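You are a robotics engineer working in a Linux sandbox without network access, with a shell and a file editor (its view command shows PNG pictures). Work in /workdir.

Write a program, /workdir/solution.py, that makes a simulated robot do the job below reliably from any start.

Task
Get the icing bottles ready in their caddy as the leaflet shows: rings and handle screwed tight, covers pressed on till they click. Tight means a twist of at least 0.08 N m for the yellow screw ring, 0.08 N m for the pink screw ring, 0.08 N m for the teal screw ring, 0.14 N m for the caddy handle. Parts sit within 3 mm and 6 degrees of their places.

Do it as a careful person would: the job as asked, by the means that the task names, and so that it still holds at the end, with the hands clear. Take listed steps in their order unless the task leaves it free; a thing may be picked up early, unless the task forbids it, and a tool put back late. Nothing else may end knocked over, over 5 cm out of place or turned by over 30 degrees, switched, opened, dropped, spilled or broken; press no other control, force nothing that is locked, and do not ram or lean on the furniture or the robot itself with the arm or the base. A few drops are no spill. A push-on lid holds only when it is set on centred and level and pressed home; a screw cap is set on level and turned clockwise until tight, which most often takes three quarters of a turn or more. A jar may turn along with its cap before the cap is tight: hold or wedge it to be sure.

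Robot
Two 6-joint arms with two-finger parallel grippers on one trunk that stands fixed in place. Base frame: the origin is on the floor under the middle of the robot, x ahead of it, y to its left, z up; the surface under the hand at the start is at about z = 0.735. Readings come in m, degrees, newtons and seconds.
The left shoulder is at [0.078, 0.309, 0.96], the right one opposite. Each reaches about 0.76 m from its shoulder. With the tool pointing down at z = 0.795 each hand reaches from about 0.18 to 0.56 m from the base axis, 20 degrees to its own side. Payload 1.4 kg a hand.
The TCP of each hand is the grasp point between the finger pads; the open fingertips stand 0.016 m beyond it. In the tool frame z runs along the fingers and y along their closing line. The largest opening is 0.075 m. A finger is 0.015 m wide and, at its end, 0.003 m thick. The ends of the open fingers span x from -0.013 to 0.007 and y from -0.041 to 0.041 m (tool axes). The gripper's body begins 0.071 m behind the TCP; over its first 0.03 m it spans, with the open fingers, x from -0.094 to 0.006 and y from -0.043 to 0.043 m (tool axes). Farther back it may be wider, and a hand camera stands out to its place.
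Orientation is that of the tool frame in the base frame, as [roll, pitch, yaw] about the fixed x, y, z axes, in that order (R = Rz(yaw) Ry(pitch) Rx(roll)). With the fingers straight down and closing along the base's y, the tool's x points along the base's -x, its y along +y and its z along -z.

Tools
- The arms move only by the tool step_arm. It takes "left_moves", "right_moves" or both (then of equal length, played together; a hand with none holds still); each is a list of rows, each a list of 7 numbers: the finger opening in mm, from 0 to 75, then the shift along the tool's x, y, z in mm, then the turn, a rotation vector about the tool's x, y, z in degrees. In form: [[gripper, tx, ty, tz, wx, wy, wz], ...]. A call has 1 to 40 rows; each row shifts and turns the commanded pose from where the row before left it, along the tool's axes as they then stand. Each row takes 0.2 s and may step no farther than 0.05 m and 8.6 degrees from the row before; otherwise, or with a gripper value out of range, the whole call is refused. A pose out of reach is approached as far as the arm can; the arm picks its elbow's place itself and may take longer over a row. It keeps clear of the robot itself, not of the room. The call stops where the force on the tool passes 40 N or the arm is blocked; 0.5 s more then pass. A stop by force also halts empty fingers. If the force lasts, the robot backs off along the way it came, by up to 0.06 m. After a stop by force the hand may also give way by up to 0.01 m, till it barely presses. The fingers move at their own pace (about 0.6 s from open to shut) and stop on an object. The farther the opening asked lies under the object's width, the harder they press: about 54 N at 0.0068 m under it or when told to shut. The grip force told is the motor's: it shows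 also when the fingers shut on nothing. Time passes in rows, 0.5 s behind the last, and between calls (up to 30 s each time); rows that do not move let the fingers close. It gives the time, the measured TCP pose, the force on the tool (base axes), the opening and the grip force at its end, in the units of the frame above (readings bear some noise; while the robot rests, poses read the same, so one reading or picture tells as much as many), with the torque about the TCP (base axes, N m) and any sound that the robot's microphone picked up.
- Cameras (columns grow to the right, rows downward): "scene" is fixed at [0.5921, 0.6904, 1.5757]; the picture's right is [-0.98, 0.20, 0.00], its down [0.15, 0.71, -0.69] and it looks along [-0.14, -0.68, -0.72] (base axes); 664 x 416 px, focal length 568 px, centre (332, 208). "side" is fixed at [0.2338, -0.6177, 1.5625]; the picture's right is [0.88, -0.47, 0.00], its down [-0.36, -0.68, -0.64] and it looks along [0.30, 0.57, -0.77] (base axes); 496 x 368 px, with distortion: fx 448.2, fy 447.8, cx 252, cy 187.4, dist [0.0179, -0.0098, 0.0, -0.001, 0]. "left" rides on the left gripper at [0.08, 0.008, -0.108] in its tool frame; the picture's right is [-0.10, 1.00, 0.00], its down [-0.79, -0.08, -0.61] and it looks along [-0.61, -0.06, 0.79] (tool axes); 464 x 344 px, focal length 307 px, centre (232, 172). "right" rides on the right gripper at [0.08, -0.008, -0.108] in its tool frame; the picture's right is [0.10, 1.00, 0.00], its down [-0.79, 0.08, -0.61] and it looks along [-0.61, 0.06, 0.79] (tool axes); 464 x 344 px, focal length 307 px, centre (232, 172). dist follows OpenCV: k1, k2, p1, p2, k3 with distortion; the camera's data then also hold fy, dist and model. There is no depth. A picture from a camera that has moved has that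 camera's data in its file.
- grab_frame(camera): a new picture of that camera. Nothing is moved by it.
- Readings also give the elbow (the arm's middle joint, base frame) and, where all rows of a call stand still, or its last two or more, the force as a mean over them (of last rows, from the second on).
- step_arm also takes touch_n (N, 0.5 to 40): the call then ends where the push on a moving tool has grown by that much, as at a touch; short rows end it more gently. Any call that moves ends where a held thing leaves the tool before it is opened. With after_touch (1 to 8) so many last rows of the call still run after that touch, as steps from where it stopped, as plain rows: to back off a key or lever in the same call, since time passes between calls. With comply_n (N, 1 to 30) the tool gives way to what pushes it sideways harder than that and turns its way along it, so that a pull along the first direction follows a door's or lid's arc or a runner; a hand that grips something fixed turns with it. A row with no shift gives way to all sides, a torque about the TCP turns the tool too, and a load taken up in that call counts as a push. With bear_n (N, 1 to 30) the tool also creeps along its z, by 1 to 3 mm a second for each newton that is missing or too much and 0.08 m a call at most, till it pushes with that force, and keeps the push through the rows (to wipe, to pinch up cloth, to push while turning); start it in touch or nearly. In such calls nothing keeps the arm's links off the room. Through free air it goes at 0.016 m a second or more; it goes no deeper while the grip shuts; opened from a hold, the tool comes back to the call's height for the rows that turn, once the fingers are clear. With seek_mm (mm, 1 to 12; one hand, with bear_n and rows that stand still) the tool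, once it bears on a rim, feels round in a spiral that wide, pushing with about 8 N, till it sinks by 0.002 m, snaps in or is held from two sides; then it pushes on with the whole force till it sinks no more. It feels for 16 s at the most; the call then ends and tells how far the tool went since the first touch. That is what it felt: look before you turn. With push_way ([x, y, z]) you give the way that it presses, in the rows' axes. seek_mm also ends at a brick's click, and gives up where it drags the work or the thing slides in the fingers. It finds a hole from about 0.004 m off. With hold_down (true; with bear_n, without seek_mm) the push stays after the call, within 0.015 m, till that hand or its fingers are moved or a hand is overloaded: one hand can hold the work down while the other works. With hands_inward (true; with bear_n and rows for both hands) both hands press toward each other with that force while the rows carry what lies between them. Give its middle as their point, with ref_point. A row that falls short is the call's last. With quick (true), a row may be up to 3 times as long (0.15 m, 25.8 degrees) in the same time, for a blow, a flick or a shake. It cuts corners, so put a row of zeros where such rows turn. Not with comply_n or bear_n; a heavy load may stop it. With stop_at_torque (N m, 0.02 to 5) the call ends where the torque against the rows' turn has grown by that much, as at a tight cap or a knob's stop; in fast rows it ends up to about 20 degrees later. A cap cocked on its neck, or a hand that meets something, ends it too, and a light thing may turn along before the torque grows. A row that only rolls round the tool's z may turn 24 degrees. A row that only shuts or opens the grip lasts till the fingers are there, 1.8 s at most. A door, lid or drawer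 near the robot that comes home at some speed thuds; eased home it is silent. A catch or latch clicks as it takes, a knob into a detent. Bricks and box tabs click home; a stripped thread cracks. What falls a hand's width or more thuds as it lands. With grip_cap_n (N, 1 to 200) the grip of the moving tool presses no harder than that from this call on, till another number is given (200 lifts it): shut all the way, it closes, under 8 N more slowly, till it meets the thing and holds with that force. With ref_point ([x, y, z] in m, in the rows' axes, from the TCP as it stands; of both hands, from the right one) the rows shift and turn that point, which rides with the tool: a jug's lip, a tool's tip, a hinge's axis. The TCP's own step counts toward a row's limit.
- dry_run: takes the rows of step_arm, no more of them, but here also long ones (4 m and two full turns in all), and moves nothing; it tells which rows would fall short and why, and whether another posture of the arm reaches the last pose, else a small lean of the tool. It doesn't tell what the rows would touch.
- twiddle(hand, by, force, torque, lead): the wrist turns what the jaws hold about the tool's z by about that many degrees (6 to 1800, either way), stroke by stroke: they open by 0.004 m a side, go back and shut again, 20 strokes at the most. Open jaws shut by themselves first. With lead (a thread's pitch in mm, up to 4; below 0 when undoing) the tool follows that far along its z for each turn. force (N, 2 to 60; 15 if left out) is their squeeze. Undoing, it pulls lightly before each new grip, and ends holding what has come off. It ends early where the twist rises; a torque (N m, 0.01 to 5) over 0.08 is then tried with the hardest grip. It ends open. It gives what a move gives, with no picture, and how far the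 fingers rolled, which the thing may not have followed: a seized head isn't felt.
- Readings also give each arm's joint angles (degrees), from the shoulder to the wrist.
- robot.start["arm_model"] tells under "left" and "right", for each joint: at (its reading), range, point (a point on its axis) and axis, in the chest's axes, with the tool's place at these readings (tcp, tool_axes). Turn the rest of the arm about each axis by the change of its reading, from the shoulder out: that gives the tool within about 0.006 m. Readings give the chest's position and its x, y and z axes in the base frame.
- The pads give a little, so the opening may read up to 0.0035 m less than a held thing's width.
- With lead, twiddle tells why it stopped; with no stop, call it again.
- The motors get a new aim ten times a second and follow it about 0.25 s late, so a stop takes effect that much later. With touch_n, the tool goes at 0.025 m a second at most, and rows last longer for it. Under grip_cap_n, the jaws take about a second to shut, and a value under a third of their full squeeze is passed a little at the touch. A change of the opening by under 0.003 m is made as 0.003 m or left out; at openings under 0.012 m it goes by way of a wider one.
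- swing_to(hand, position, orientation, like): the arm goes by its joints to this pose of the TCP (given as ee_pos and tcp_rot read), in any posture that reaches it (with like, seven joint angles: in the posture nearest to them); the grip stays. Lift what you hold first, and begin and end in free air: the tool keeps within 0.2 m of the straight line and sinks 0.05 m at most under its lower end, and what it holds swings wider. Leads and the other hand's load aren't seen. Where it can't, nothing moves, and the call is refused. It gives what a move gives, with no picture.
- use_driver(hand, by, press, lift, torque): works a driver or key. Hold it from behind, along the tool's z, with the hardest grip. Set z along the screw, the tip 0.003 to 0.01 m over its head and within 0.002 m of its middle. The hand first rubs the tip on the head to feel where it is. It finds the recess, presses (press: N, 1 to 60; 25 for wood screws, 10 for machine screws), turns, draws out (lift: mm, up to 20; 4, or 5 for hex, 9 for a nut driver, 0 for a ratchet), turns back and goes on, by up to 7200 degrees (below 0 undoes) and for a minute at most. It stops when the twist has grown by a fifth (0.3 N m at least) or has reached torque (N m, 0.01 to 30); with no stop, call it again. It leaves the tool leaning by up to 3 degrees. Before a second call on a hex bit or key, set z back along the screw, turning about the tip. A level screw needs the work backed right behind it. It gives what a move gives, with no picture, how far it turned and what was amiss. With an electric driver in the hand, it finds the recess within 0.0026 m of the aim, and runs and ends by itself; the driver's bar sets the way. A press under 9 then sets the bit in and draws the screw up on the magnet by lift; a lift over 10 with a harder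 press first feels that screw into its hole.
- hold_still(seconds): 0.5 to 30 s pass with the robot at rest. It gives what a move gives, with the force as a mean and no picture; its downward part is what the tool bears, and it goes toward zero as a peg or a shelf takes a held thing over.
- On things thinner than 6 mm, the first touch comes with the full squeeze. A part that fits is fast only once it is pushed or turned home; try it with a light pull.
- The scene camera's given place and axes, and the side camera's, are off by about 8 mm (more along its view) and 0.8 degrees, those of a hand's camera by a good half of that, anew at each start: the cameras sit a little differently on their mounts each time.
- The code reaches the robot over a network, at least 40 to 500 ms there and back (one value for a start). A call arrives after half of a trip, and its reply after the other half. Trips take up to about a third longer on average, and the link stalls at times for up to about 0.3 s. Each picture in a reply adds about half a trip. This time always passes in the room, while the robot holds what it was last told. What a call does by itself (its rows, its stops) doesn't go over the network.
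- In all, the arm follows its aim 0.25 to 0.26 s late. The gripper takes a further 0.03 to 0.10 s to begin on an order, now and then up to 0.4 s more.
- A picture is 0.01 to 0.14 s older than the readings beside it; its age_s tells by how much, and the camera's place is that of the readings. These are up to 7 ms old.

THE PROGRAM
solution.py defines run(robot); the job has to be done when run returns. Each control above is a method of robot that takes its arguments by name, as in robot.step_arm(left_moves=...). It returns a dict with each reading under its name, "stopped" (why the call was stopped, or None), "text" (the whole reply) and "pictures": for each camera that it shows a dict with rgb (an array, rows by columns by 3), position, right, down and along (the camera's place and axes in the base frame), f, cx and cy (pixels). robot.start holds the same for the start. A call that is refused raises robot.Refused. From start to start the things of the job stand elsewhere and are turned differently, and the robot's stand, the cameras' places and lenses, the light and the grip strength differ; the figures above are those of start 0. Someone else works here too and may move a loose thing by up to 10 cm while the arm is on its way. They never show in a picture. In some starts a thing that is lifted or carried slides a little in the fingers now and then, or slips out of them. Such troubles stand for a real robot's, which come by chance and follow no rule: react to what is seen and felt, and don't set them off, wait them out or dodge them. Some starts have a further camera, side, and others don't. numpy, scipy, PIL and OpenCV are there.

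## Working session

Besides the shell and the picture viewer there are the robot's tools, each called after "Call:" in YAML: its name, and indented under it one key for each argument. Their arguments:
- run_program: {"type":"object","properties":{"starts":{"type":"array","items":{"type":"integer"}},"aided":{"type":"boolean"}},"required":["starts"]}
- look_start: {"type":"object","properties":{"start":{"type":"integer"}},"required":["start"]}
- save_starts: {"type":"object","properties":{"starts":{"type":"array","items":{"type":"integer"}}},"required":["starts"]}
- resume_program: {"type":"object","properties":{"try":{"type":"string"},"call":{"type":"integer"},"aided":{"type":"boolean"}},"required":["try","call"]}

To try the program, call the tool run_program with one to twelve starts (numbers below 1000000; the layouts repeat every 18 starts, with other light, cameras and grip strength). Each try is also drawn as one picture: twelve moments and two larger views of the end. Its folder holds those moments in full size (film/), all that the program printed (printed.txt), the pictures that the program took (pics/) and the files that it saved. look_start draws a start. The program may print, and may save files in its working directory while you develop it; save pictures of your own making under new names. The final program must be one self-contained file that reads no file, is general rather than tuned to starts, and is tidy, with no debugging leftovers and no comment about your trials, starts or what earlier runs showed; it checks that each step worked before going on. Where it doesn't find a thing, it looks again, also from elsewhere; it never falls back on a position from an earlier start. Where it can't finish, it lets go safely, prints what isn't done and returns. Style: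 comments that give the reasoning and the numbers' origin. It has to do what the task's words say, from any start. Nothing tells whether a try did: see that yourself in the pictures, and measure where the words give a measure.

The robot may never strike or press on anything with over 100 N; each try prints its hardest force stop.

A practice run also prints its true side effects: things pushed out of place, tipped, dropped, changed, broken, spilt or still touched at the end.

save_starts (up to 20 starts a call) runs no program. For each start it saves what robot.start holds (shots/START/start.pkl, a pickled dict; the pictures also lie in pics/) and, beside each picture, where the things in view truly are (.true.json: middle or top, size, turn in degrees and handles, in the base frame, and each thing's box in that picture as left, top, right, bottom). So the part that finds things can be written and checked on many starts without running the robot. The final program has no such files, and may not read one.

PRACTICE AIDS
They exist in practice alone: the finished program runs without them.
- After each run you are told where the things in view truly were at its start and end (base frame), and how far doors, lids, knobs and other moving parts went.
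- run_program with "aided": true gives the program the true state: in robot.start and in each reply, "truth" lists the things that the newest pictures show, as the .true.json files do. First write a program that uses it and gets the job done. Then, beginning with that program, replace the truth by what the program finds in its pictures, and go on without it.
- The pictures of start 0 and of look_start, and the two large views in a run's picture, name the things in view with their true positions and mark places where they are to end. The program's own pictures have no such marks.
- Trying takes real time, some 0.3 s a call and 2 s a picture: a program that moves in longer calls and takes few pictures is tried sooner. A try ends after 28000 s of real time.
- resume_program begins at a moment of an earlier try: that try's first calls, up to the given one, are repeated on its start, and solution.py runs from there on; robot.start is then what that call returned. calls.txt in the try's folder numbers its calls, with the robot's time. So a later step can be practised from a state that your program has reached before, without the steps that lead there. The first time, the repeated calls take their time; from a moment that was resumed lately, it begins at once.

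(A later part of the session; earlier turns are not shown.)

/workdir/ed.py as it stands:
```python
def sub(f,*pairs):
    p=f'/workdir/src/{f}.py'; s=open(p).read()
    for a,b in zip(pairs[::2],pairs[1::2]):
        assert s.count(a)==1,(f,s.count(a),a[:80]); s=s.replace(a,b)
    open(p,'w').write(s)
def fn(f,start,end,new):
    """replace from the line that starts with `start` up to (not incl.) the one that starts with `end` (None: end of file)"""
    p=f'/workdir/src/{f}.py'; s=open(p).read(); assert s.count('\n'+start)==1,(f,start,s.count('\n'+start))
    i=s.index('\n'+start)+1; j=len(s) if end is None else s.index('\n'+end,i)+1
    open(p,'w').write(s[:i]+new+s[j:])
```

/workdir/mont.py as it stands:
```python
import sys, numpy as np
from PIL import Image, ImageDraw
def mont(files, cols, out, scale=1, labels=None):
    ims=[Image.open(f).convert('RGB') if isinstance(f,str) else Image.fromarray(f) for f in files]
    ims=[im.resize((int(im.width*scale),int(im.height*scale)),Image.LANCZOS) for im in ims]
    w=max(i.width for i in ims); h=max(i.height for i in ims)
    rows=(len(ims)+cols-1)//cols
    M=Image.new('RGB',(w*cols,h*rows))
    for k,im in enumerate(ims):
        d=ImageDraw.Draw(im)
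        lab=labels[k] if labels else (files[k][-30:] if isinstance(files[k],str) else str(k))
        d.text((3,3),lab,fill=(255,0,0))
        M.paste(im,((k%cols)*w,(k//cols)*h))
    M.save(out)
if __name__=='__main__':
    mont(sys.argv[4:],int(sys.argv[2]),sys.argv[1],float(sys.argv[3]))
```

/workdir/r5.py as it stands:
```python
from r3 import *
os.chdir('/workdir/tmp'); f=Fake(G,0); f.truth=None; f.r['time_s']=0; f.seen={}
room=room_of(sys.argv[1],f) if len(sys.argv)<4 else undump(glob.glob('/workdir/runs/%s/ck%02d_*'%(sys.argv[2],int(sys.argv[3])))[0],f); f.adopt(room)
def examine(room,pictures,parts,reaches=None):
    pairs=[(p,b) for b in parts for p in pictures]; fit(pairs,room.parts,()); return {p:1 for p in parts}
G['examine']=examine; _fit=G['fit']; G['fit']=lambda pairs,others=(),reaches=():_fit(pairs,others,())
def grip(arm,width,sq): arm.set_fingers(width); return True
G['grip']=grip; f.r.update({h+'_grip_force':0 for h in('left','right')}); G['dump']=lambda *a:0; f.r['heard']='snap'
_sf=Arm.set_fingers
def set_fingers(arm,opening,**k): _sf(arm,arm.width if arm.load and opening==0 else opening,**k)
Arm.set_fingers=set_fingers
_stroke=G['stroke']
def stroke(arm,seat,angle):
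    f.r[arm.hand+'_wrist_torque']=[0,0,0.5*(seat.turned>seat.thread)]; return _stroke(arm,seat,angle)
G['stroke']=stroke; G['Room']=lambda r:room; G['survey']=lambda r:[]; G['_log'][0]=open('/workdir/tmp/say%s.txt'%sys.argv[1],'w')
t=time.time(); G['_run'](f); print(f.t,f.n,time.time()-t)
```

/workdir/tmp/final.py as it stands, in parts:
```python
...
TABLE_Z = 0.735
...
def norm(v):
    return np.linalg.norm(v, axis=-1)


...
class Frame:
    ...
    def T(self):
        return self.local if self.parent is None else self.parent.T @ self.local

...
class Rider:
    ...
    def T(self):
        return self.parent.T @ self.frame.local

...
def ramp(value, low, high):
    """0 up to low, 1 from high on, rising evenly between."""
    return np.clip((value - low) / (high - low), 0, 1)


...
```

```bash
cd /workdir && python3 - <<'E'
import ed
ed.sub('i_work', """        # A find far off has to be a clear one.
        found = [(score - 0.15 * ramp(norm(find.middle - last), 0.15, 0.3), find) for score, find in found
                 if gap_to_posts""", """        # A find far off has to be a clear one, and so has one on the caddy, where no bare table round it vouches for it.
        found = [(score - 0.15 * ramp(norm(find.middle - last), 0.15, 0.3) - 0.1 * (find.parent.T[Z, 3] > TABLE_Z + 0.02), find)
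                 for score, find in found if gap_to_posts""")
E
sed -n 184,192p src/i_work.py; grep -n "ENOUGH *=" -A2 src/*.py; python3 final.py solution.py && cp -r src old/src_032 && cp solution.py old/solution_032.py && timeout 200 python3 r5.py 12 2>&1 | tail -5; python3 final.py solution.py; tail -5 solution.py; grep -n "say\|truth\|open(" solution.py | head
```

```text
                     for entry in candidates(pictures, part.kind, part.colour, others, range(len(RESTS[part.kind])), ground)]
        say('  find', part.name, [('%.2f' % s, p.rest, p.middle / MM) for s, p in sorted(found, key=lambda e: -e[0])[:4]], tstr(room.arms[0].robot, part))
        # A find far off has to be a clear one, and so has one on the caddy, where no bare table round it vouches for it.
        found = [(score - 0.15 * ramp(norm(find.middle - last), 0.15, 0.3) - 0.1 * (find.parent.T[Z, 3] > TABLE_Z + 0.02), find)
                 for score, find in found if gap_to_posts(np.r_[find.middle[:2], TABLE_Z, 0][None], known) > 0]
        score, find = max(found, key=lambda entry: entry[0], default=(0, None))
        if score > need * ENOUGH[part.kind]:
            room.doubts, part.fresh, spot = [], True, find.parent.local
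            if part.kind == "caddy":
src/g_survey.py:9:ENOUGH = {"caddy": 0.3, "bottle": 0.2, "brush": 0.17, "handle": 0.25, "ring": 0.33, "cover": 0.33, "nozzle": 0.3}
src/g_survey.py-10-# The corners of the part of the table that the cameras are pointed at; their pictures take in the rim round it.
src/g_survey.py-11-SEARCH_AREA = (0.2, -0.5), (0.79, 0.51)
unused ['_']
undefined []
2568 lines; longest [(126, 1974), (126, 2140), (127, 1164), (127, 1288), (127, 1314), (127, 1995), (128, 1147), (128, 1351), (128, 1375), (128, 1890), (128, 2102), (128, 2358)]
Done: every part is in its place, screwed tight or clicked on.
2026.0000000002685 692 107.59666109085083
unused ['_']
undefined []
2568 lines; longest [(126, 1974), (126, 2140), (127, 1164), (127, 1288), (127, 1314), (127, 1995), (128, 1147), (128, 1351), (128, 1375), (128, 1890), (128, 2102), (128, 2358)]
        print("Done: every part is in its place, screwed tight or clicked on.")
    except Exception as error:
        # Whatever ended the job, the hands still have to let go and get clear.
        print(f"Not done: {', '.join(seat.part.name for seat in to_do(seats)) or 'any of the job'}; {error}.")
    stand_down(room)
14:Lengths are in metres and angles in radians, unless a comment says otherwise.
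```

Call:
run_program:
  starts: [726,727,728,729,730,731,732,733,734,735]

```text
start 726: the program ran to its end; ended at 2933 s after 1191 calls; force stops 0; side effects: none; picture: runs/032_start726/film.png
truly, at the start (base frame, m): bottle caddy middle [0.49, 0.135, 0.756], turned -90.0 degrees; yellow icing bottle middle [0.362, 0.307, 0.786], turned -86.0 degrees; piping nozzle middle [0.36, 0.251, 0.752], turned -171.0 degrees; pink icing bottle middle [0.296, 0.105, 0.786], turned -14.0 degrees; piping nozzle middle [0.628, -0.226, 0.752], turned 75.0 degrees; teal icing bottle middle [0.532, 0.324, 0.786], turned -83.0 degrees; piping nozzle middle [0.558, -0.249, 0.752], turned 122.0 degrees; nozzle brush middle [0.391, 0.395, 0.796], turned -90.0 degrees; yellow screw ring middle [0.355, 0.101, 0.743], turned -179.0 degrees; nozzle cover middle [0.624, 0.092, 0.746], turned 123.0 degrees; pink screw ring middle [0.535, -0.132, 0.743], turned -170.0 degrees; nozzle cover middle [0.477, -0.085, 0.746], turned -174.0 degrees; teal screw ring middle [0.304, -0.114, 0.743], turned -180.0 degrees; nozzle cover middle [0.356, -0.147, 0.746], turned 33.0 degrees; caddy handle middle [0.662, 0.201, 0.747], turned -59.0 degrees; white guide ring middle [0.385, -0.32, 0.743], turned -90.0 degrees
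truly, at the end (base frame, m): bottle caddy middle [0.49, 0.135, 0.756], turned -90.0 degrees; yellow icing bottle middle [0.464, 0.18, 0.794], turned 88.0 degrees; piping nozzle middle [0.542, 0.135, 0.854], turned 105.0 degrees; pink icing bottle middle [0.542, 0.135, 0.794], turned 178.0 degrees; piping nozzle middle [0.464, 0.18, 0.854], turned 124.0 degrees; teal icing bottle middle [0.464, 0.09, 0.794], turned -92.0 degrees; piping nozzle middle [0.464, 0.09, 0.854], turned 163.0 degrees; nozzle brush middle [0.422, 0.136, 0.799], turned 30.0 degrees; yellow screw ring middle [0.464, 0.18, 0.834], turned 148.0 degrees; nozzle cover middle [0.542, 0.135, 0.858], turned -46.0 degrees; pink screw ring middle [0.542, 0.135, 0.834], turned -26.0 degrees; nozzle cover middle [0.464, 0.09, 0.858], turned 152.0 degrees; teal screw ring middle [0.464, 0.09, 0.834], turned -46.0 degrees; nozzle cover middle [0.464, 0.18, 0.858], turned 107.0 degrees; caddy handle middle [0.49, 0.135, 0.847], turned -170.0 degrees; white guide ring middle [0.385, -0.32, 0.743], turned -90.0 degrees
Trying again, as the nozzle is not where it was.
Trying again, as the cover is not where it was.
Done: every part is in its place, screwed tight or clicked on.

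start 727: the program ran to its end; ended at 2802 s after 1148 calls; force stops 0; side effects: none; picture: runs/032_start727/film.png
truly, at the start (base frame, m): bottle caddy middle [0.44, -0.065, 0.756], turned -90.0 degrees; yellow icing bottle middle [0.566, 0.187, 0.786], turned 122.0 degrees; piping nozzle middle [0.629, -0.316, 0.752], turned 24.0 degrees; pink icing bottle middle [0.249, 0.113, 0.786], turned 38.0 degrees; piping nozzle middle [0.249, -0.357, 0.752], turned 115.0 degrees; teal icing bottle middle [0.448, 0.121, 0.786], turned 10.0 degrees; piping nozzle middle [0.48, -0.206, 0.752], turned -119.0 degrees; nozzle brush middle [0.341, 0.195, 0.796], turned -90.0 degrees; yellow screw ring middle [0.606, -0.04, 0.743], turned 67.0 degrees; nozzle cover middle [0.624, -0.139, 0.746], turned -5.0 degrees; pink screw ring middle [0.283, -0.156, 0.743], turned -71.0 degrees; nozzle cover middle [0.525, -0.27, 0.746], turned 85.0 degrees; teal screw ring middle [0.403, -0.301, 0.743], turned -116.0 degrees; nozzle cover middle [0.289, -0.235, 0.746], turned -154.0 degrees; caddy handle middle [0.35, 0.113, 0.747], turned -47.0 degrees; white guide ring middle [0.335, -0.52, 0.743], turned -90.0 degrees
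truly, at the end (base frame, m): bottle caddy middle [0.44, -0.065, 0.756], turned -90.0 degrees; yellow icing bottle middle [0.414, -0.02, 0.794], turned 178.0 degrees; piping nozzle middle [0.413, -0.11, 0.854], turned 70.0 degrees; pink icing bottle middle [0.492, -0.065, 0.794], turned -2.0 degrees; piping nozzle middle [0.414, -0.02, 0.854], turned 180.0 degrees; teal icing bottle middle [0.414, -0.11, 0.794], turned 88.0 degrees; piping nozzle middle [0.492, -0.066, 0.854], turned -142.0 degrees; nozzle brush middle [0.372, -0.064, 0.799], turned 48.0 degrees; yellow screw ring middle [0.414, -0.02, 0.834], turned 173.0 degrees; nozzle cover middle [0.492, -0.066, 0.858], turned 179.0 degrees; pink screw ring middle [0.492, -0.065, 0.834], turned -28.0 degrees; nozzle cover middle [0.414, -0.02, 0.858], turned 98.0 degrees; teal screw ring middle [0.414, -0.11, 0.834], turned -54.0 degrees; nozzle cover middle [0.413, -0.11, 0.858], turned 79.0 degrees; caddy handle middle [0.44, -0.065, 0.847], turned -123.0 degrees; white guide ring middle [0.335, -0.52, 0.743], turned -90.0 degrees
Trying again, as the pink ring is not where it was.
Done: every part is in its place, screwed tight or clicked on.

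start 728: the program ran to its end; ended at 2809 s after 1180 calls; force stops 0; side effects: none; picture: runs/032_start728/film.png
truly, at the start (base frame, m): bottle caddy middle [0.52, 0.086, 0.756], turned -91.0 degrees; yellow icing bottle middle [0.536, 0.277, 0.786], turned -72.0 degrees; piping nozzle middle [0.412, 0.253, 0.752], turned -171.0 degrees; pink icing bottle middle [0.326, 0.216, 0.786], turned 110.0 degrees; piping nozzle middle [0.387, -0.123, 0.752], turned 176.0 degrees; teal icing bottle middle [0.66, 0.338, 0.786], turned 47.0 degrees; piping nozzle middle [0.319, -0.295, 0.752], turned 8.0 degrees; nozzle brush middle [0.391, 0.345, 0.796], turned -90.0 degrees; yellow screw ring middle [0.604, -0.122, 0.743], turned -177.0 degrees; nozzle cover middle [0.406, -0.194, 0.746], turned -141.0 degrees; pink screw ring middle [0.655, 0.168, 0.743], turned -148.0 degrees; nozzle cover middle [0.426, -0.073, 0.746], turned 173.0 degrees; teal screw ring middle [0.371, -0.069, 0.743], turned -70.0 degrees; nozzle cover middle [0.573, -0.184, 0.746], turned -65.0 degrees; caddy handle middle [0.342, 0.104, 0.747], turned 32.0 degrees; white guide ring middle [0.385, -0.37, 0.743], turned -90.0 degrees
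truly, at the end (base frame, m): bottle caddy middle [0.52, 0.086, 0.756], turned -91.0 degrees; yellow icing bottle middle [0.495, 0.132, 0.794], turned -93.0 degrees; piping nozzle middle [0.572, 0.086, 0.854], turned 132.0 degrees; pink icing bottle middle [0.572, 0.086, 0.794], turned 177.0 degrees; teal icing bottle middle [0.493, 0.042, 0.794], turned 87.0 degrees; piping nozzle middle [0.495, 0.131, 0.854], turned 120.0 degrees; nozzle brush middle [0.452, 0.088, 0.799], turned 128.0 degrees; yellow screw ring middle [0.495, 0.132, 0.834], turned -72.0 degrees; nozzle cover middle [0.572, 0.086, 0.858], turned -39.0 degrees; pink screw ring middle [0.572, 0.086, 0.834], turned -23.0 degrees; nozzle cover middle [0.495, 0.131, 0.858], turned 107.0 degrees; teal screw ring middle [0.493, 0.042, 0.834], turned 25.0 degrees; nozzle cover middle [0.493, 0.042, 0.858], turned -161.0 degrees; caddy handle middle [0.52, 0.086, 0.847], turned -121.0 degrees; white guide ring middle [0.385, -0.37, 0.743], turned -90.0 degrees; purple wave ring middle [0.45, -0.435, 0.743], turned -90.0 degrees
Trying again, as the cover is not where it was.
Trying again, as the handle is not where it was.
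Done: every part is in its place, screwed tight or clicked on.

start 729: the program ran to its end; ended at 2669 s after 1135 calls; force stops 0; side effects: none; picture: runs/032_start729/film.png
truly, at the start (base frame, m): bottle caddy middle [0.49, 0.085, 0.756], turned -90.0 degrees; yellow icing bottle middle [0.57, 0.348, 0.786], turned -50.0 degrees; piping nozzle middle [0.302, 0.098, 0.752], turned 153.0 degrees; pink icing bottle middle [0.467, 0.25, 0.786], turned -145.0 degrees; piping nozzle middle [0.684, -0.067, 0.752], turned 57.0 degrees; teal icing bottle middle [0.679, 0.029, 0.786], turned 4.0 degrees; piping nozzle middle [0.45, -0.197, 0.752], turned -49.0 degrees; nozzle brush middle [0.391, 0.345, 0.796], turned -90.0 degrees; yellow screw ring middle [0.592, -0.253, 0.743], turned 144.0 degrees; nozzle cover middle [0.559, -0.082, 0.746], turned 173.0 degrees; pink screw ring middle [0.352, 0.154, 0.743], turned 22.0 degrees; nozzle cover middle [0.483, -0.057, 0.746], turned -138.0 degrees; teal screw ring middle [0.354, 0.033, 0.743], turned 78.0 degrees; nozzle cover middle [0.335, -0.138, 0.746], turned -15.0 degrees; caddy handle middle [0.675, 0.262, 0.747], turned 82.0 degrees; white guide ring middle [0.385, -0.37, 0.743], turned -90.0 degrees
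truly, at the end (base frame, m): bottle caddy middle [0.49, 0.085, 0.756], turned -90.0 degrees; yellow icing bottle middle [0.464, 0.13, 0.794], turned -91.0 degrees; piping nozzle middle [0.542, 0.085, 0.854], turned -12.0 degrees; pink icing bottle middle [0.542, 0.085, 0.794], turned 177.0 degrees; piping nozzle middle [0.463, 0.04, 0.854], turned 64.0 degrees; teal icing bottle middle [0.464, 0.04, 0.794], turned -2.0 degrees; piping nozzle middle [0.464, 0.13, 0.854], turned 51.0 degrees; nozzle brush middle [0.422, 0.086, 0.799], turned 29.0 degrees; yellow screw ring middle [0.464, 0.13, 0.834], turned -49.0 degrees; nozzle cover middle [0.463, 0.04, 0.858], turned 110.0 degrees; pink screw ring middle [0.542, 0.085, 0.834], turned 146.0 degrees; nozzle cover middle [0.464, 0.13, 0.858], turned 109.0 degrees; teal screw ring middle [0.464, 0.04, 0.834], turned -96.0 degrees; nozzle cover middle [0.542, 0.085, 0.858], turned 178.0 degrees; caddy handle middle [0.49, 0.085, 0.847], turned 170.0 degrees; white guide ring middle [0.385, -0.37, 0.743], turned -90.0 degrees
Done: every part is in its place, screwed tight or clicked on.

start 730: the program ran to its end; ended at 2814 s after 1205 calls; force stops 0; side effects: none; picture: runs/032_start730/film.png
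truly, at the start (base frame, m): bottle caddy middle [0.51, 0.048, 0.756], turned -88.0 degrees; yellow icing bottle middle [0.622, 0.25, 0.786], turned -45.0 degrees; piping nozzle middle [0.554, 0.204, 0.752], turned 67.0 degrees; pink icing bottle middle [0.414, 0.227, 0.786], turned -96.0 degrees; piping nozzle middle [0.436, -0.232, 0.752], turned 71.0 degrees; teal icing bottle middle [0.298, 0.228, 0.786], turned 175.0 degrees; piping nozzle middle [0.495, -0.197, 0.752], turned 117.0 degrees; nozzle brush middle [0.391, 0.295, 0.796], turned -90.0 degrees; yellow screw ring middle [0.588, -0.171, 0.743], turned 158.0 degrees; nozzle cover middle [0.439, -0.153, 0.746], turned -60.0 degrees; pink screw ring middle [0.646, -0.023, 0.743], turned 114.0 degrees; nozzle cover middle [0.535, -0.086, 0.746], turned 4.0 degrees; teal screw ring middle [0.319, 0.144, 0.743], turned 45.0 degrees; nozzle cover middle [0.558, -0.325, 0.746], turned 18.0 degrees; caddy handle middle [0.329, 0.023, 0.747], turned 80.0 degrees; white guide ring middle [0.385, -0.42, 0.743], turned -90.0 degrees
truly, at the end (base frame, m): bottle caddy middle [0.51, 0.048, 0.756], turned -88.0 degrees; yellow icing bottle middle [0.483, 0.093, 0.794], turned -90.0 degrees; piping nozzle middle [0.483, 0.093, 0.854], turned 57.0 degrees; pink icing bottle middle [0.562, 0.05, 0.794], turned 90.0 degrees; piping nozzle middle [0.562, 0.05, 0.854], turned 50.0 degrees; teal icing bottle middle [0.486, 0.003, 0.794], turned -91.0 degrees; piping nozzle middle [0.485, 0.003, 0.854], turned -9.0 degrees; nozzle brush middle [0.442, 0.047, 0.799], turned 40.0 degrees; yellow screw ring middle [0.483, 0.093, 0.834], turned -44.0 degrees; nozzle cover middle [0.485, 0.003, 0.858], turned 1.0 degrees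; pink screw ring middle [0.562, 0.05, 0.834], turned -108.0 degrees; nozzle cover middle [0.483, 0.093, 0.858], turned 109.0 degrees; teal screw ring middle [0.486, 0.003, 0.834], turned -176.0 degrees; nozzle cover middle [0.562, 0.05, 0.858], turned 180.0 degrees; caddy handle middle [0.51, 0.048, 0.847], turned 160.0 degrees; white guide ring middle [0.385, -0.42, 0.743], turned -90.0 degrees
Trying again, as the cover is not where it was.
Done: every part is in its place, screwed tight or clicked on.

start 731: the program ran to its end; ended at 2677 s after 1104 calls; force stops 0; side effects: none; picture: runs/032_start731/film.png
truly, at the start (base frame, m): bottle caddy middle [0.483, 0.034, 0.756], turned -92.0 degrees; yellow icing bottle middle [0.631, 0.198, 0.786], turned -123.0 degrees; piping nozzle middle [0.475, -0.341, 0.752], turned 69.0 degrees; pink icing bottle middle [0.324, 0.15, 0.786], turned 23.0 degrees; piping nozzle middle [0.526, -0.104, 0.752], turned -19.0 degrees; teal icing bottle middle [0.309, 0.236, 0.786], turned -5.0 degrees; piping nozzle middle [0.593, -0.184, 0.752], turned -126.0 degrees; nozzle brush middle [0.391, 0.295, 0.796], turned -90.0 degrees; yellow screw ring middle [0.629, 0.088, 0.743], turned -144.0 degrees; nozzle cover middle [0.541, -0.183, 0.746], turned 154.0 degrees; pink screw ring middle [0.445, -0.222, 0.743], turned -106.0 degrees; nozzle cover middle [0.347, -0.112, 0.746], turned -36.0 degrees; teal screw ring middle [0.629, -0.097, 0.743], turned -1.0 degrees; nozzle cover middle [0.356, -0.229, 0.746], turned 26.0 degrees; caddy handle middle [0.504, 0.278, 0.747], turned -105.0 degrees; white guide ring middle [0.385, -0.42, 0.743], turned -90.0 degrees
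truly, at the end (base frame, m): bottle caddy middle [0.483, 0.034, 0.756], turned -92.0 degrees; yellow icing bottle middle [0.458, 0.079, 0.794], turned -94.0 degrees; pink icing bottle middle [0.535, 0.032, 0.794], turned 86.0 degrees; teal icing bottle middle [0.456, -0.011, 0.794], turned 86.0 degrees; piping nozzle middle [0.456, -0.011, 0.854], turned -79.0 degrees; nozzle brush middle [0.415, 0.036, 0.799], turned 37.0 degrees; yellow screw ring middle [0.458, 0.079, 0.834], turned -9.0 degrees; nozzle cover middle [0.456, -0.011, 0.858], turned 44.0 degrees; pink screw ring middle [0.535, 0.032, 0.834], turned 7.0 degrees; nozzle cover middle [0.535, 0.032, 0.858], turned 176.0 degrees; teal screw ring middle [0.456, -0.011, 0.834], turned 152.0 degrees; nozzle cover middle [0.459, 0.079, 0.858], turned 107.0 degrees; caddy handle middle [0.483, 0.034, 0.847], turned 178.0 degrees; white guide ring middle [0.385, -0.42, 0.743], turned -90.0 degrees; purple wave ring middle [0.45, -0.485, 0.743], turned -90.0 degrees; roller handle middle [0.49, -0.6, 0.842], turned -90.0 degrees
Trying again, as the cover is not where it was.
Done: every part is in its place, screwed tight or clicked on.

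start 732: the program ran to its end; ended at 2494 s after 1070 calls; force stops 0; side effects: none; picture: runs/032_start732/film.png
truly, at the start (base frame, m): bottle caddy middle [0.332, 0.055, 0.756], turned 63.0 degrees; yellow icing bottle middle [0.5, 0.26, 0.786], turned 151.0 degrees; piping nozzle middle [0.428, -0.252, 0.752], turned 38.0 degrees; pink icing bottle middle [0.522, 0.071, 0.786], turned 168.0 degrees; piping nozzle middle [0.531, -0.158, 0.752], turned 162.0 degrees; teal icing bottle middle [0.627, 0.027, 0.786], turned 156.0 degrees; piping nozzle middle [0.317, -0.284, 0.752], turned -115.0 degrees; nozzle brush middle [0.341, 0.245, 0.796], turned -90.0 degrees; yellow screw ring middle [0.308, -0.379, 0.743], turned -177.0 degrees; nozzle cover middle [0.42, -0.339, 0.746], turned 176.0 degrees; pink screw ring middle [0.275, -0.176, 0.743], turned -139.0 degrees; nozzle cover middle [0.481, -0.3, 0.746], turned 39.0 degrees; teal screw ring middle [0.585, -0.127, 0.743], turned -24.0 degrees; nozzle cover middle [0.54, -0.04, 0.746], turned -110.0 degrees; caddy handle middle [0.381, 0.293, 0.747], turned 155.0 degrees; white guide ring middle [0.335, -0.47, 0.743], turned -90.0 degrees
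truly, at the end (base frame, m): bottle caddy middle [0.332, 0.054, 0.756], turned 62.0 degrees; yellow icing bottle middle [0.334, 0.002, 0.794], turned 60.0 degrees; piping nozzle middle [0.376, 0.081, 0.854], turned 98.0 degrees; pink icing bottle middle [0.286, 0.078, 0.794], turned 60.0 degrees; piping nozzle middle [0.286, 0.079, 0.854], turned 112.0 degrees; teal icing bottle middle [0.376, 0.081, 0.794], turned 149.0 degrees; piping nozzle middle [0.334, 0.002, 0.854], turned -147.0 degrees; nozzle brush middle [0.392, 0.021, 0.799], turned -47.0 degrees; yellow screw ring middle [0.334, 0.002, 0.834], turned 41.0 degrees; nozzle cover middle [0.286, 0.079, 0.858], turned 160.0 degrees; pink screw ring middle [0.286, 0.078, 0.834], turned -93.0 degrees; nozzle cover middle [0.334, 0.002, 0.858], turned -118.0 degrees; teal screw ring middle [0.376, 0.081, 0.834], turned 134.0 degrees; nozzle cover middle [0.376, 0.081, 0.858], turned -151.0 degrees; caddy handle middle [0.332, 0.054, 0.847], turned -66.0 degrees; white guide ring middle [0.335, -0.47, 0.743], turned -90.0 degrees
Trying again, as the cover is not where it was.
Done: every part is in its place, screwed tight or clicked on.

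start 733: the program ran to its end; ended at 3187 s after 1170 calls; force stops 0; side effects: none; picture: runs/032_start733/film.png
truly, at the start (base frame, m): bottle caddy middle [0.493, 0.149, 0.756], turned -85.0 degrees; yellow icing bottle middle [0.356, 0.293, 0.786], turned 11.0 degrees; piping nozzle middle [0.328, 0.094, 0.752], turned 116.0 degrees; pink icing bottle middle [0.319, 0.193, 0.786], turned 111.0 degrees; piping nozzle middle [0.359, -0.011, 0.752], turned 169.0 degrees; teal icing bottle middle [0.322, 0.45, 0.786], turned -26.0 degrees; piping nozzle middle [0.636, 0.194, 0.752], turned 47.0 degrees; nozzle brush middle [0.391, 0.395, 0.796], turned -90.0 degrees; yellow screw ring middle [0.51, -0.247, 0.743], turned 89.0 degrees; nozzle cover middle [0.46, -0.051, 0.746], turned -99.0 degrees; pink screw ring middle [0.527, -0.15, 0.743], turned -3.0 degrees; nozzle cover middle [0.46, -0.101, 0.746], turned 147.0 degrees; teal screw ring middle [0.606, -0.115, 0.743], turned 8.0 degrees; nozzle cover middle [0.365, -0.175, 0.746], turned -14.0 degrees; caddy handle middle [0.65, 0.315, 0.747], turned 7.0 degrees; white guide ring middle [0.385, -0.32, 0.743], turned -90.0 degrees
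truly, at the end (base frame, m): bottle caddy middle [0.493, 0.149, 0.756], turned -85.0 degrees; yellow icing bottle middle [0.464, 0.192, 0.794], turned -175.0 degrees; piping nozzle middle [0.546, 0.153, 0.854], turned 150.0 degrees; pink icing bottle middle [0.545, 0.154, 0.794], turned -177.0 degrees; piping nozzle middle [0.471, 0.103, 0.854], turned 22.0 degrees; teal icing bottle middle [0.471, 0.103, 0.794], turned 3.0 degrees; piping nozzle middle [0.465, 0.192, 0.854], turned 90.0 degrees; nozzle brush middle [0.425, 0.144, 0.799], turned 45.0 degrees; yellow screw ring middle [0.464, 0.192, 0.834], turned -40.0 degrees; nozzle cover middle [0.546, 0.153, 0.858], turned 0.0 degrees; pink screw ring middle [0.545, 0.154, 0.834], turned 138.0 degrees; nozzle cover middle [0.471, 0.103, 0.858], turned 136.0 degrees; teal screw ring middle [0.471, 0.103, 0.834], turned 159.0 degrees; nozzle cover middle [0.465, 0.192, 0.858], turned -36.0 degrees; caddy handle middle [0.493, 0.149, 0.847], turned 174.0 degrees; white guide ring middle [0.385, -0.32, 0.743], turned -90.0 degrees
Trying again, as the cover is not where it was.
Done: every part is in its place, screwed tight or clicked on.

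start 734: the program ran to its end; ended at 893 s after 401 calls; force stops 0; side effects: none; picture: runs/032_start734/film.png
truly, at the start (base frame, m): bottle caddy middle [0.489, 0.088, 0.756], turned -94.0 degrees; yellow icing bottle middle [0.395, 0.232, 0.786], turned -71.0 degrees; piping nozzle middle [0.44, 0.34, 0.752], turned 3.0 degrees; pink icing bottle middle [0.611, 0.275, 0.786], turned -30.0 degrees; piping nozzle middle [0.698, 0.167, 0.752], turned 93.0 degrees; teal icing bottle middle [0.423, 0.462, 0.786], turned -63.0 degrees; piping nozzle middle [0.515, 0.342, 0.752], turned -100.0 degrees; nozzle brush middle [0.391, 0.395, 0.796], turned -90.0 degrees; yellow screw ring middle [0.587, -0.055, 0.743], turned 96.0 degrees; nozzle cover middle [0.309, 0.132, 0.746], turned -161.0 degrees; pink screw ring middle [0.471, -0.163, 0.743], turned 149.0 degrees; nozzle cover middle [0.671, -0.145, 0.746], turned -164.0 degrees; teal screw ring middle [0.415, -0.239, 0.743], turned -4.0 degrees; nozzle cover middle [0.413, -0.046, 0.746], turned 145.0 degrees; caddy handle middle [0.309, 0.26, 0.747], turned 72.0 degrees; white guide ring middle [0.385, -0.32, 0.743], turned -90.0 degrees
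truly, at the end (base frame, m): bottle caddy middle [0.489, 0.088, 0.756], turned -94.0 degrees; yellow icing bottle middle [0.465, 0.134, 0.794], turned -94.0 degrees; piping nozzle middle [0.466, 0.134, 0.854], turned -31.0 degrees; pink icing bottle middle [0.541, 0.084, 0.794], turned -4.0 degrees; piping nozzle middle [0.713, 0.14, 0.743], turned -92.0 degrees; teal icing bottle middle [0.46, 0.045, 0.794], turned 86.0 degrees; piping nozzle middle [0.541, 0.084, 0.854], turned 74.0 degrees; nozzle brush middle [0.391, 0.395, 0.796], turned -90.0 degrees; yellow screw ring middle [0.587, -0.055, 0.743], turned 96.0 degrees; nozzle cover middle [0.309, 0.132, 0.746], turned -161.0 degrees; pink screw ring middle [0.471, -0.163, 0.743], turned 149.0 degrees; nozzle cover middle [0.671, -0.145, 0.746], turned -164.0 degrees; teal screw ring middle [0.415, -0.239, 0.743], turned -4.0 degrees; nozzle cover middle [0.413, -0.046, 0.746], turned 145.0 degrees; caddy handle middle [0.309, 0.26, 0.747], turned 72.0 degrees; white guide ring middle [0.385, -0.32, 0.743], turned -90.0 degrees
Trying again, as the nozzle is not where it was.
Trying again, as no way was found to move the nozzle.
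Trying again, as no way was found to move the nozzle.
Trying again, as no way was found to move the nozzle.
Trying again, as no way was found to move the nozzle.
Trying again, as no way was found to move the nozzle.
Trying again, as no way was found to move the nozzle.
Trying again, as no way was found to move the nozzle.
Trying again, as no way was found to move the nozzle.
Not done: nozzle, pink ring, yellow ring, teal ring, cover, cover, cover, handle, brush; no way was found to move the nozzle.

start 735: the program ran to its end; ended at 2974 s after 1158 calls; force stops 0; side effects: none; picture: runs/032_start735/film.png
truly, at the start (base frame, m): bottle caddy middle [0.49, -0.065, 0.756], turned -90.0 degrees; yellow icing bottle middle [0.51, 0.231, 0.786], turned 29.0 degrees; piping nozzle middle [0.434, -0.282, 0.752], turned 115.0 degrees; pink icing bottle middle [0.67, 0.104, 0.786], turned -40.0 degrees; piping nozzle middle [0.495, -0.411, 0.752], turned 42.0 degrees; teal icing bottle middle [0.587, -0.275, 0.786], turned -176.0 degrees; piping nozzle middle [0.33, -0.184, 0.752], turned -121.0 degrees; nozzle brush middle [0.391, 0.195, 0.796], turned -90.0 degrees; yellow screw ring middle [0.63, -0.015, 0.743], turned 123.0 degrees; nozzle cover middle [0.427, -0.356, 0.746], turned -93.0 degrees; pink screw ring middle [0.587, -0.4, 0.743], turned -103.0 degrees; nozzle cover middle [0.339, -0.288, 0.746], turned -167.0 degrees; teal screw ring middle [0.42, -0.2, 0.743], turned 137.0 degrees; nozzle cover middle [0.642, -0.091, 0.746], turned 160.0 degrees; caddy handle middle [0.298, -0.011, 0.742], turned 112.0 degrees; white guide ring middle [0.385, -0.52, 0.743], turned -90.0 degrees
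truly, at the end (base frame, m): bottle caddy middle [0.49, -0.065, 0.756], turned -90.0 degrees; yellow icing bottle middle [0.464, -0.02, 0.794], turned -2.0 degrees; piping nozzle middle [0.464, -0.02, 0.854], turned 161.0 degrees; pink icing bottle middle [0.542, -0.065, 0.794], turned -93.0 degrees; piping nozzle middle [0.463, -0.11, 0.854], turned 71.0 degrees; teal icing bottle middle [0.464, -0.11, 0.794], turned 177.0 degrees; piping nozzle middle [0.542, -0.065, 0.854], turned -81.0 degrees; nozzle brush middle [0.422, -0.065, 0.799], turned 29.0 degrees; yellow screw ring middle [0.464, -0.02, 0.834], turned -114.0 degrees; nozzle cover middle [0.463, -0.11, 0.858], turned -164.0 degrees; pink screw ring middle [0.542, -0.065, 0.834], turned 52.0 degrees; nozzle cover middle [0.464, -0.02, 0.858], turned 100.0 degrees; teal screw ring middle [0.464, -0.11, 0.834], turned -27.0 degrees; nozzle cover middle [0.542, -0.065, 0.858], turned 178.0 degrees; caddy handle middle [0.49, -0.065, 0.847], turned -75.0 degrees; white guide ring middle [0.385, -0.52, 0.743], turned -90.0 degrees
Trying again, as the handle is not where it was.
Done: every part is in its place, screwed tight or clicked on.
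```

```bash
cd /workdir && cat runs/032_start734/printed.txt | head -20 && wc -l runs/032_start734/calls.txt && sed -n 255,401p runs/032_start734/calls.txt | cut -c1-170; ls runs/032_start734/pics | tail -80 | tr '\n' ' '
```

```text
Trying again, as the nozzle is not where it was.
Trying again, as no way was found to move the nozzle.
Trying again, as no way was found to move the nozzle.
Trying again, as no way was found to move the nozzle.
Trying again, as no way was found to move the nozzle.
Trying again, as no way was found to move the nozzle.
Trying again, as no way was found to move the nozzle.
Trying again, as no way was found to move the nozzle.
Trying again, as no way was found to move the nozzle.
Not done: nozzle, pink ring, yellow ring, teal ring, cover, cover, cover, handle, brush; no way was found to move the nozzle.
401 runs/032_start734/calls.txt
255 548.4 s step_arm
256 550.9 s step_arm
257 551.2 s grab_frame
258 551.7 s grab_frame
259 554.6 s step_arm
260 557.6 s step_arm
261 558.4 s grab_frame
262 558.8 s grab_frame
263 562.4 s step_arm
264 567.0 s step_arm
265 570.0 s step_arm
266 571.3 s hold_still
267 571.6 s grab_frame
268 573.8 s step_arm
269 574.0 s grab_frame
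270 576.2 s step_arm
271 576.5 s grab_frame
272 579.4 s step_arm
273 581.2 s step_arm
274 583.6 s step_arm
275 586.3 s step_arm
276 586.7 s grab_frame
277 590.6 s step_arm
278 599.5 s step_arm
279 601.5 s step_arm
280 603.9 s step_arm
281 605.2 s hold_still
282 606.5 s step_arm
283 610.0 s step_arm
284 610.3 s grab_frame
285 613.2 s step_arm
286 617.4 s step_arm
287 620.2 s step_arm
288 620.5 s grab_frame
289 621.0 s grab_frame
290 624.1 s step_arm
291 624.5 s grab_frame
292 627.7 s step_arm
293 632.0 s step_arm
294 634.7 s step_arm
295 635.0 s grab_frame
296 635.4 s grab_frame
297 639.8 s step_arm
298 642.6 s step_arm
299 645.4 s step_arm
300 648.1 s step_arm
301 651.0 s step_arm
302 653.8 s step_arm
303 655.8 s step_arm
304 659.4 s step_arm
305 661.0 s step_arm
306 663.6 s step_arm
307 663.9 s grab_frame
308 667.2 s step_arm
309 672.9 s step_arm
310 675.3 s step_arm
311 676.6 s hold_still
312 676.9 s grab_frame
313 677.3 s grab_frame
314 680.5 s step_arm
315 683.1 s step_arm
316 683.6 s grab_frame
317 684.0 s grab_frame
318 687.6 s step_arm
319 694.7 s step_arm
320 697.5 s step_arm
321 697.8 s grab_frame
322 699.8 s step_arm
323 700.1 s grab_frame
324 702.2 s step_arm
325 702.5 s grab_frame
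326 705.5 s step_arm
327 707.3 s step_arm
328 709.7 s step_arm
329 712.1 s step_arm
330 712.4 s grab_frame
331 715.9 s step_arm
332 719.8 s step_arm
333 722.0 s step_arm
334 723.3 s hold_still
335 724.7 s step_arm
336 729.0 s step_arm
337 730.3 s hold_still
338 730.6 s grab_frame
339 733.6 s step_arm
340 738.2 s step_arm
341 740.6 s step_arm
342 740.9 s grab_frame
343 741.3 s grab_frame
344 744.6 s step_arm
345 744.9 s grab_frame
346 747.5 s step_arm
347 752.1 s step_arm
348 755.1 s step_arm
349 756.5 s hold_still
350 756.7 s grab_frame
351 757.2 s grab_frame
352 761.4 s step_arm
353 763.4 s step_arm
354 767.2 s step_arm
355 768.8 s step_arm
356 771.4 s step_arm
357 771.7 s grab_frame
358 776.1 s step_arm
359 781.6 s step_arm
360 781.9 s grab_frame
361 782.3 s grab_frame
362 785.4 s step_arm
363 787.8 s step_arm
364 788.4 s grab_frame
365 788.9 s grab_frame
366 794.9 s step_arm
367 797.9 s step_arm
368 803.1 s step_arm
369 807.7 s step_arm
370 809.0 s hold_still
371 809.3 s grab_frame
372 811.5 s step_arm
373 811.8 s grab_frame
374 814.1 s step_arm
375 814.4 s grab_frame
376 817.4 s step_arm
377 820.2 s step_arm
378 822.4 s step_arm
379 824.0 s step_arm
380 826.1 s step_arm
381 828.8 s step_arm
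382 829.1 s grab_frame
383 830.7 s step_arm
384 831.9 s swing_to
385 836.5 s step_arm
386 839.4 s step_arm
387 842.4 s step_arm
388 843.7 s hold_still
389 844.0 s grab_frame
390 846.9 s step_arm
391 848.2 s hold_still
392 848.5 s grab_frame
393 851.5 s step_arm
394 852.8 s hold_still
395 853.1 s grab_frame
396 857.4 s step_arm
397 858.7 s hold_still
398 859.0 s grab_frame
399 889.9 s step_arm
400 890.9 s swing_to
401 892.5 s step_arm
302_right.json 302_right.png 303_left.json 303_left.png 308_left.json 308_left.png 310_left.json 310_left.png 312_left.json 312_left.png 318_left.json 318_left.png 326_right.json 326_right.png 331_right.json 331_right.png 332_left.json 332_left.png 334_right.json 334_right.png 338_right.json 338_right.png 339_left.json 339_left.png 351_right.json 351_right.png 356_right.json 356_right.png 357_left.json 357_left.png 360_right.json 360_right.png 361_left.json 361_left.png 366_left.json 366_left.png 368_left.json 368_left.png 370_left.json 370_left.png 375_left.json 375_left.png 384_right.json 384_right.png 388_right.json 388_right.png 389_left.json 389_left.png 391_right.json 391_right.png 396_right.json 396_right.png 397_left.json 397_left.png 404_right.json 404_right.png 407_right.json 407_right.png 408_left.json 408_left.png 411_right.json 411_right.png 412_left.json 412_left.png 419_left.json 419_left.png 421_left.json 421_left.png 423_left.json 423_left.png 430_left.json 430_left.png 437_left.json 437_left.png 440_left.json 440_left.png 444_left.json 444_left.png 447_left.json 447_left.png 
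```

View /workdir/runs/032_start734/film.png

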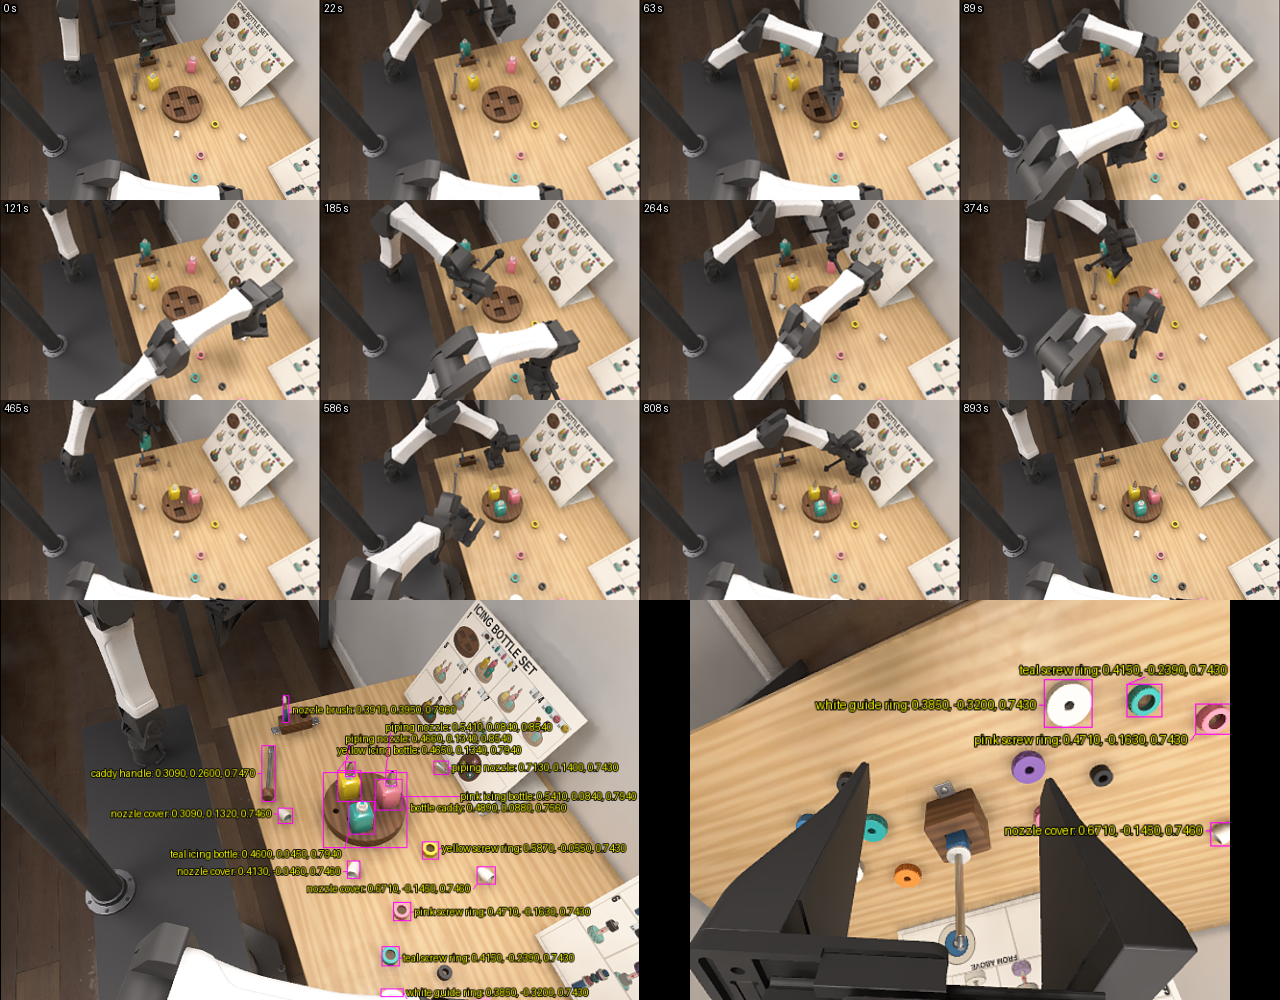

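View /workdir/runs/032_start731/film.png

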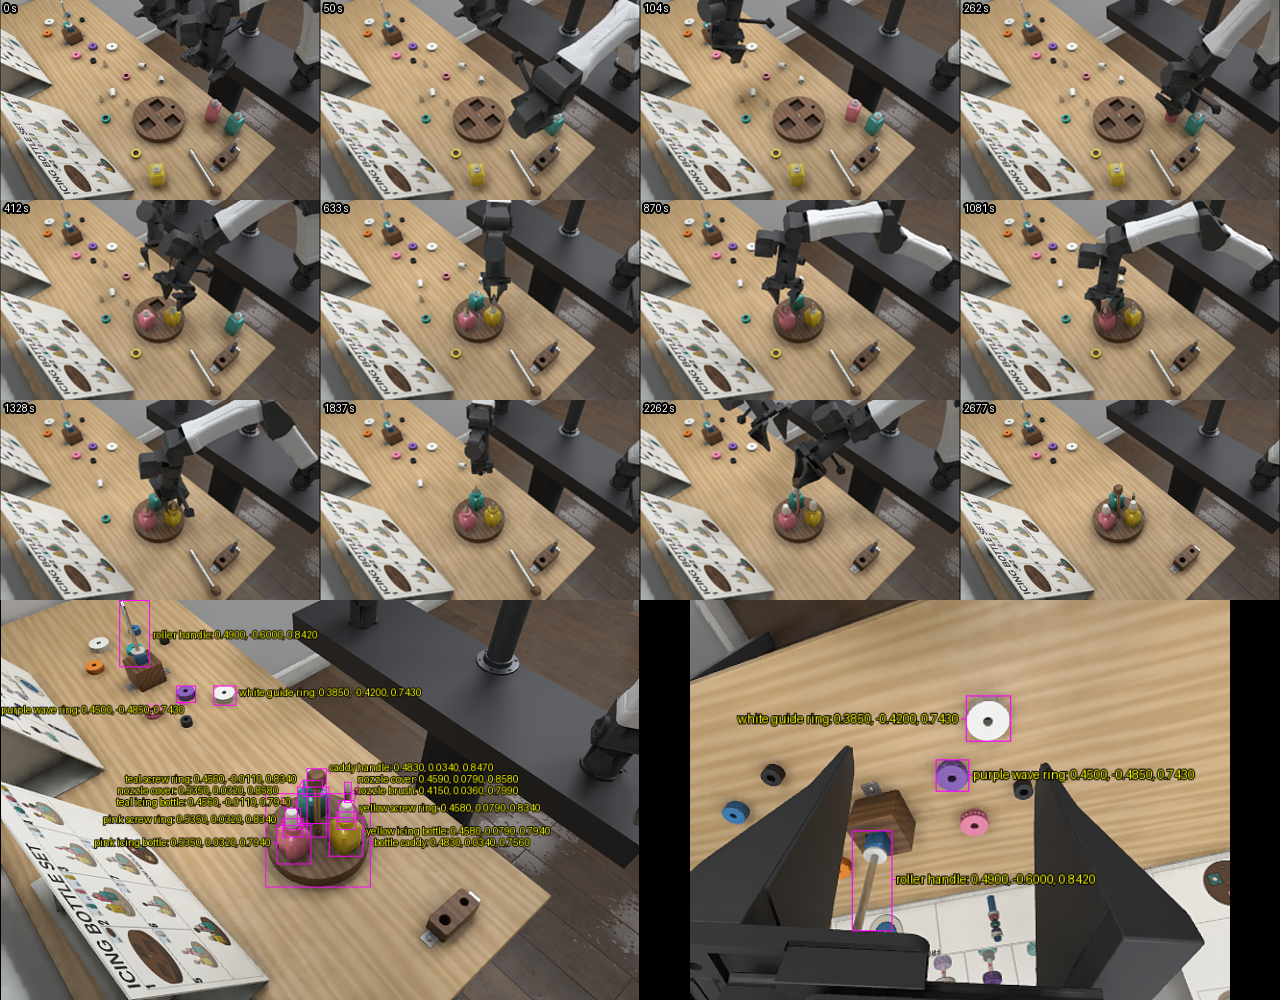

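```bash
cd /workdir && cat tmp/mm.py; python3 tmp/mm.py 032_start734 3 1 412L 419L 421L 423L 430L 437L 440L 444L 447L; cat runs/032_start734/pics/430_left.json
```

```text
import sys; sys.path.insert(0,'/workdir')
from mont import *
run,cols,scale=sys.argv[1],int(sys.argv[2]),float(sys.argv[3])
F=['/workdir/runs/%s/pics/%03d_%s.png'%(run,int(a[:-1]),{'L':'left','R':'right'}[a[-1]]) for a in sys.argv[4:]]
mont([np.array(Image.open(f).convert('RGB'))[::-1,::-1].copy() for f in F],cols,'/workdir/tmp/m.png',scale,sys.argv[4:])
{"position": [0.5727, 0.2245, 0.8207], "right": [0.4197, 0.9038, 0.0848], "down": [0.0093, -0.0977, 0.9952], "along": [0.9077, -0.4168, -0.0494], "f": 306.9, "cx": 232.0, "cy": 172.0, "age_s": 0.031}
```

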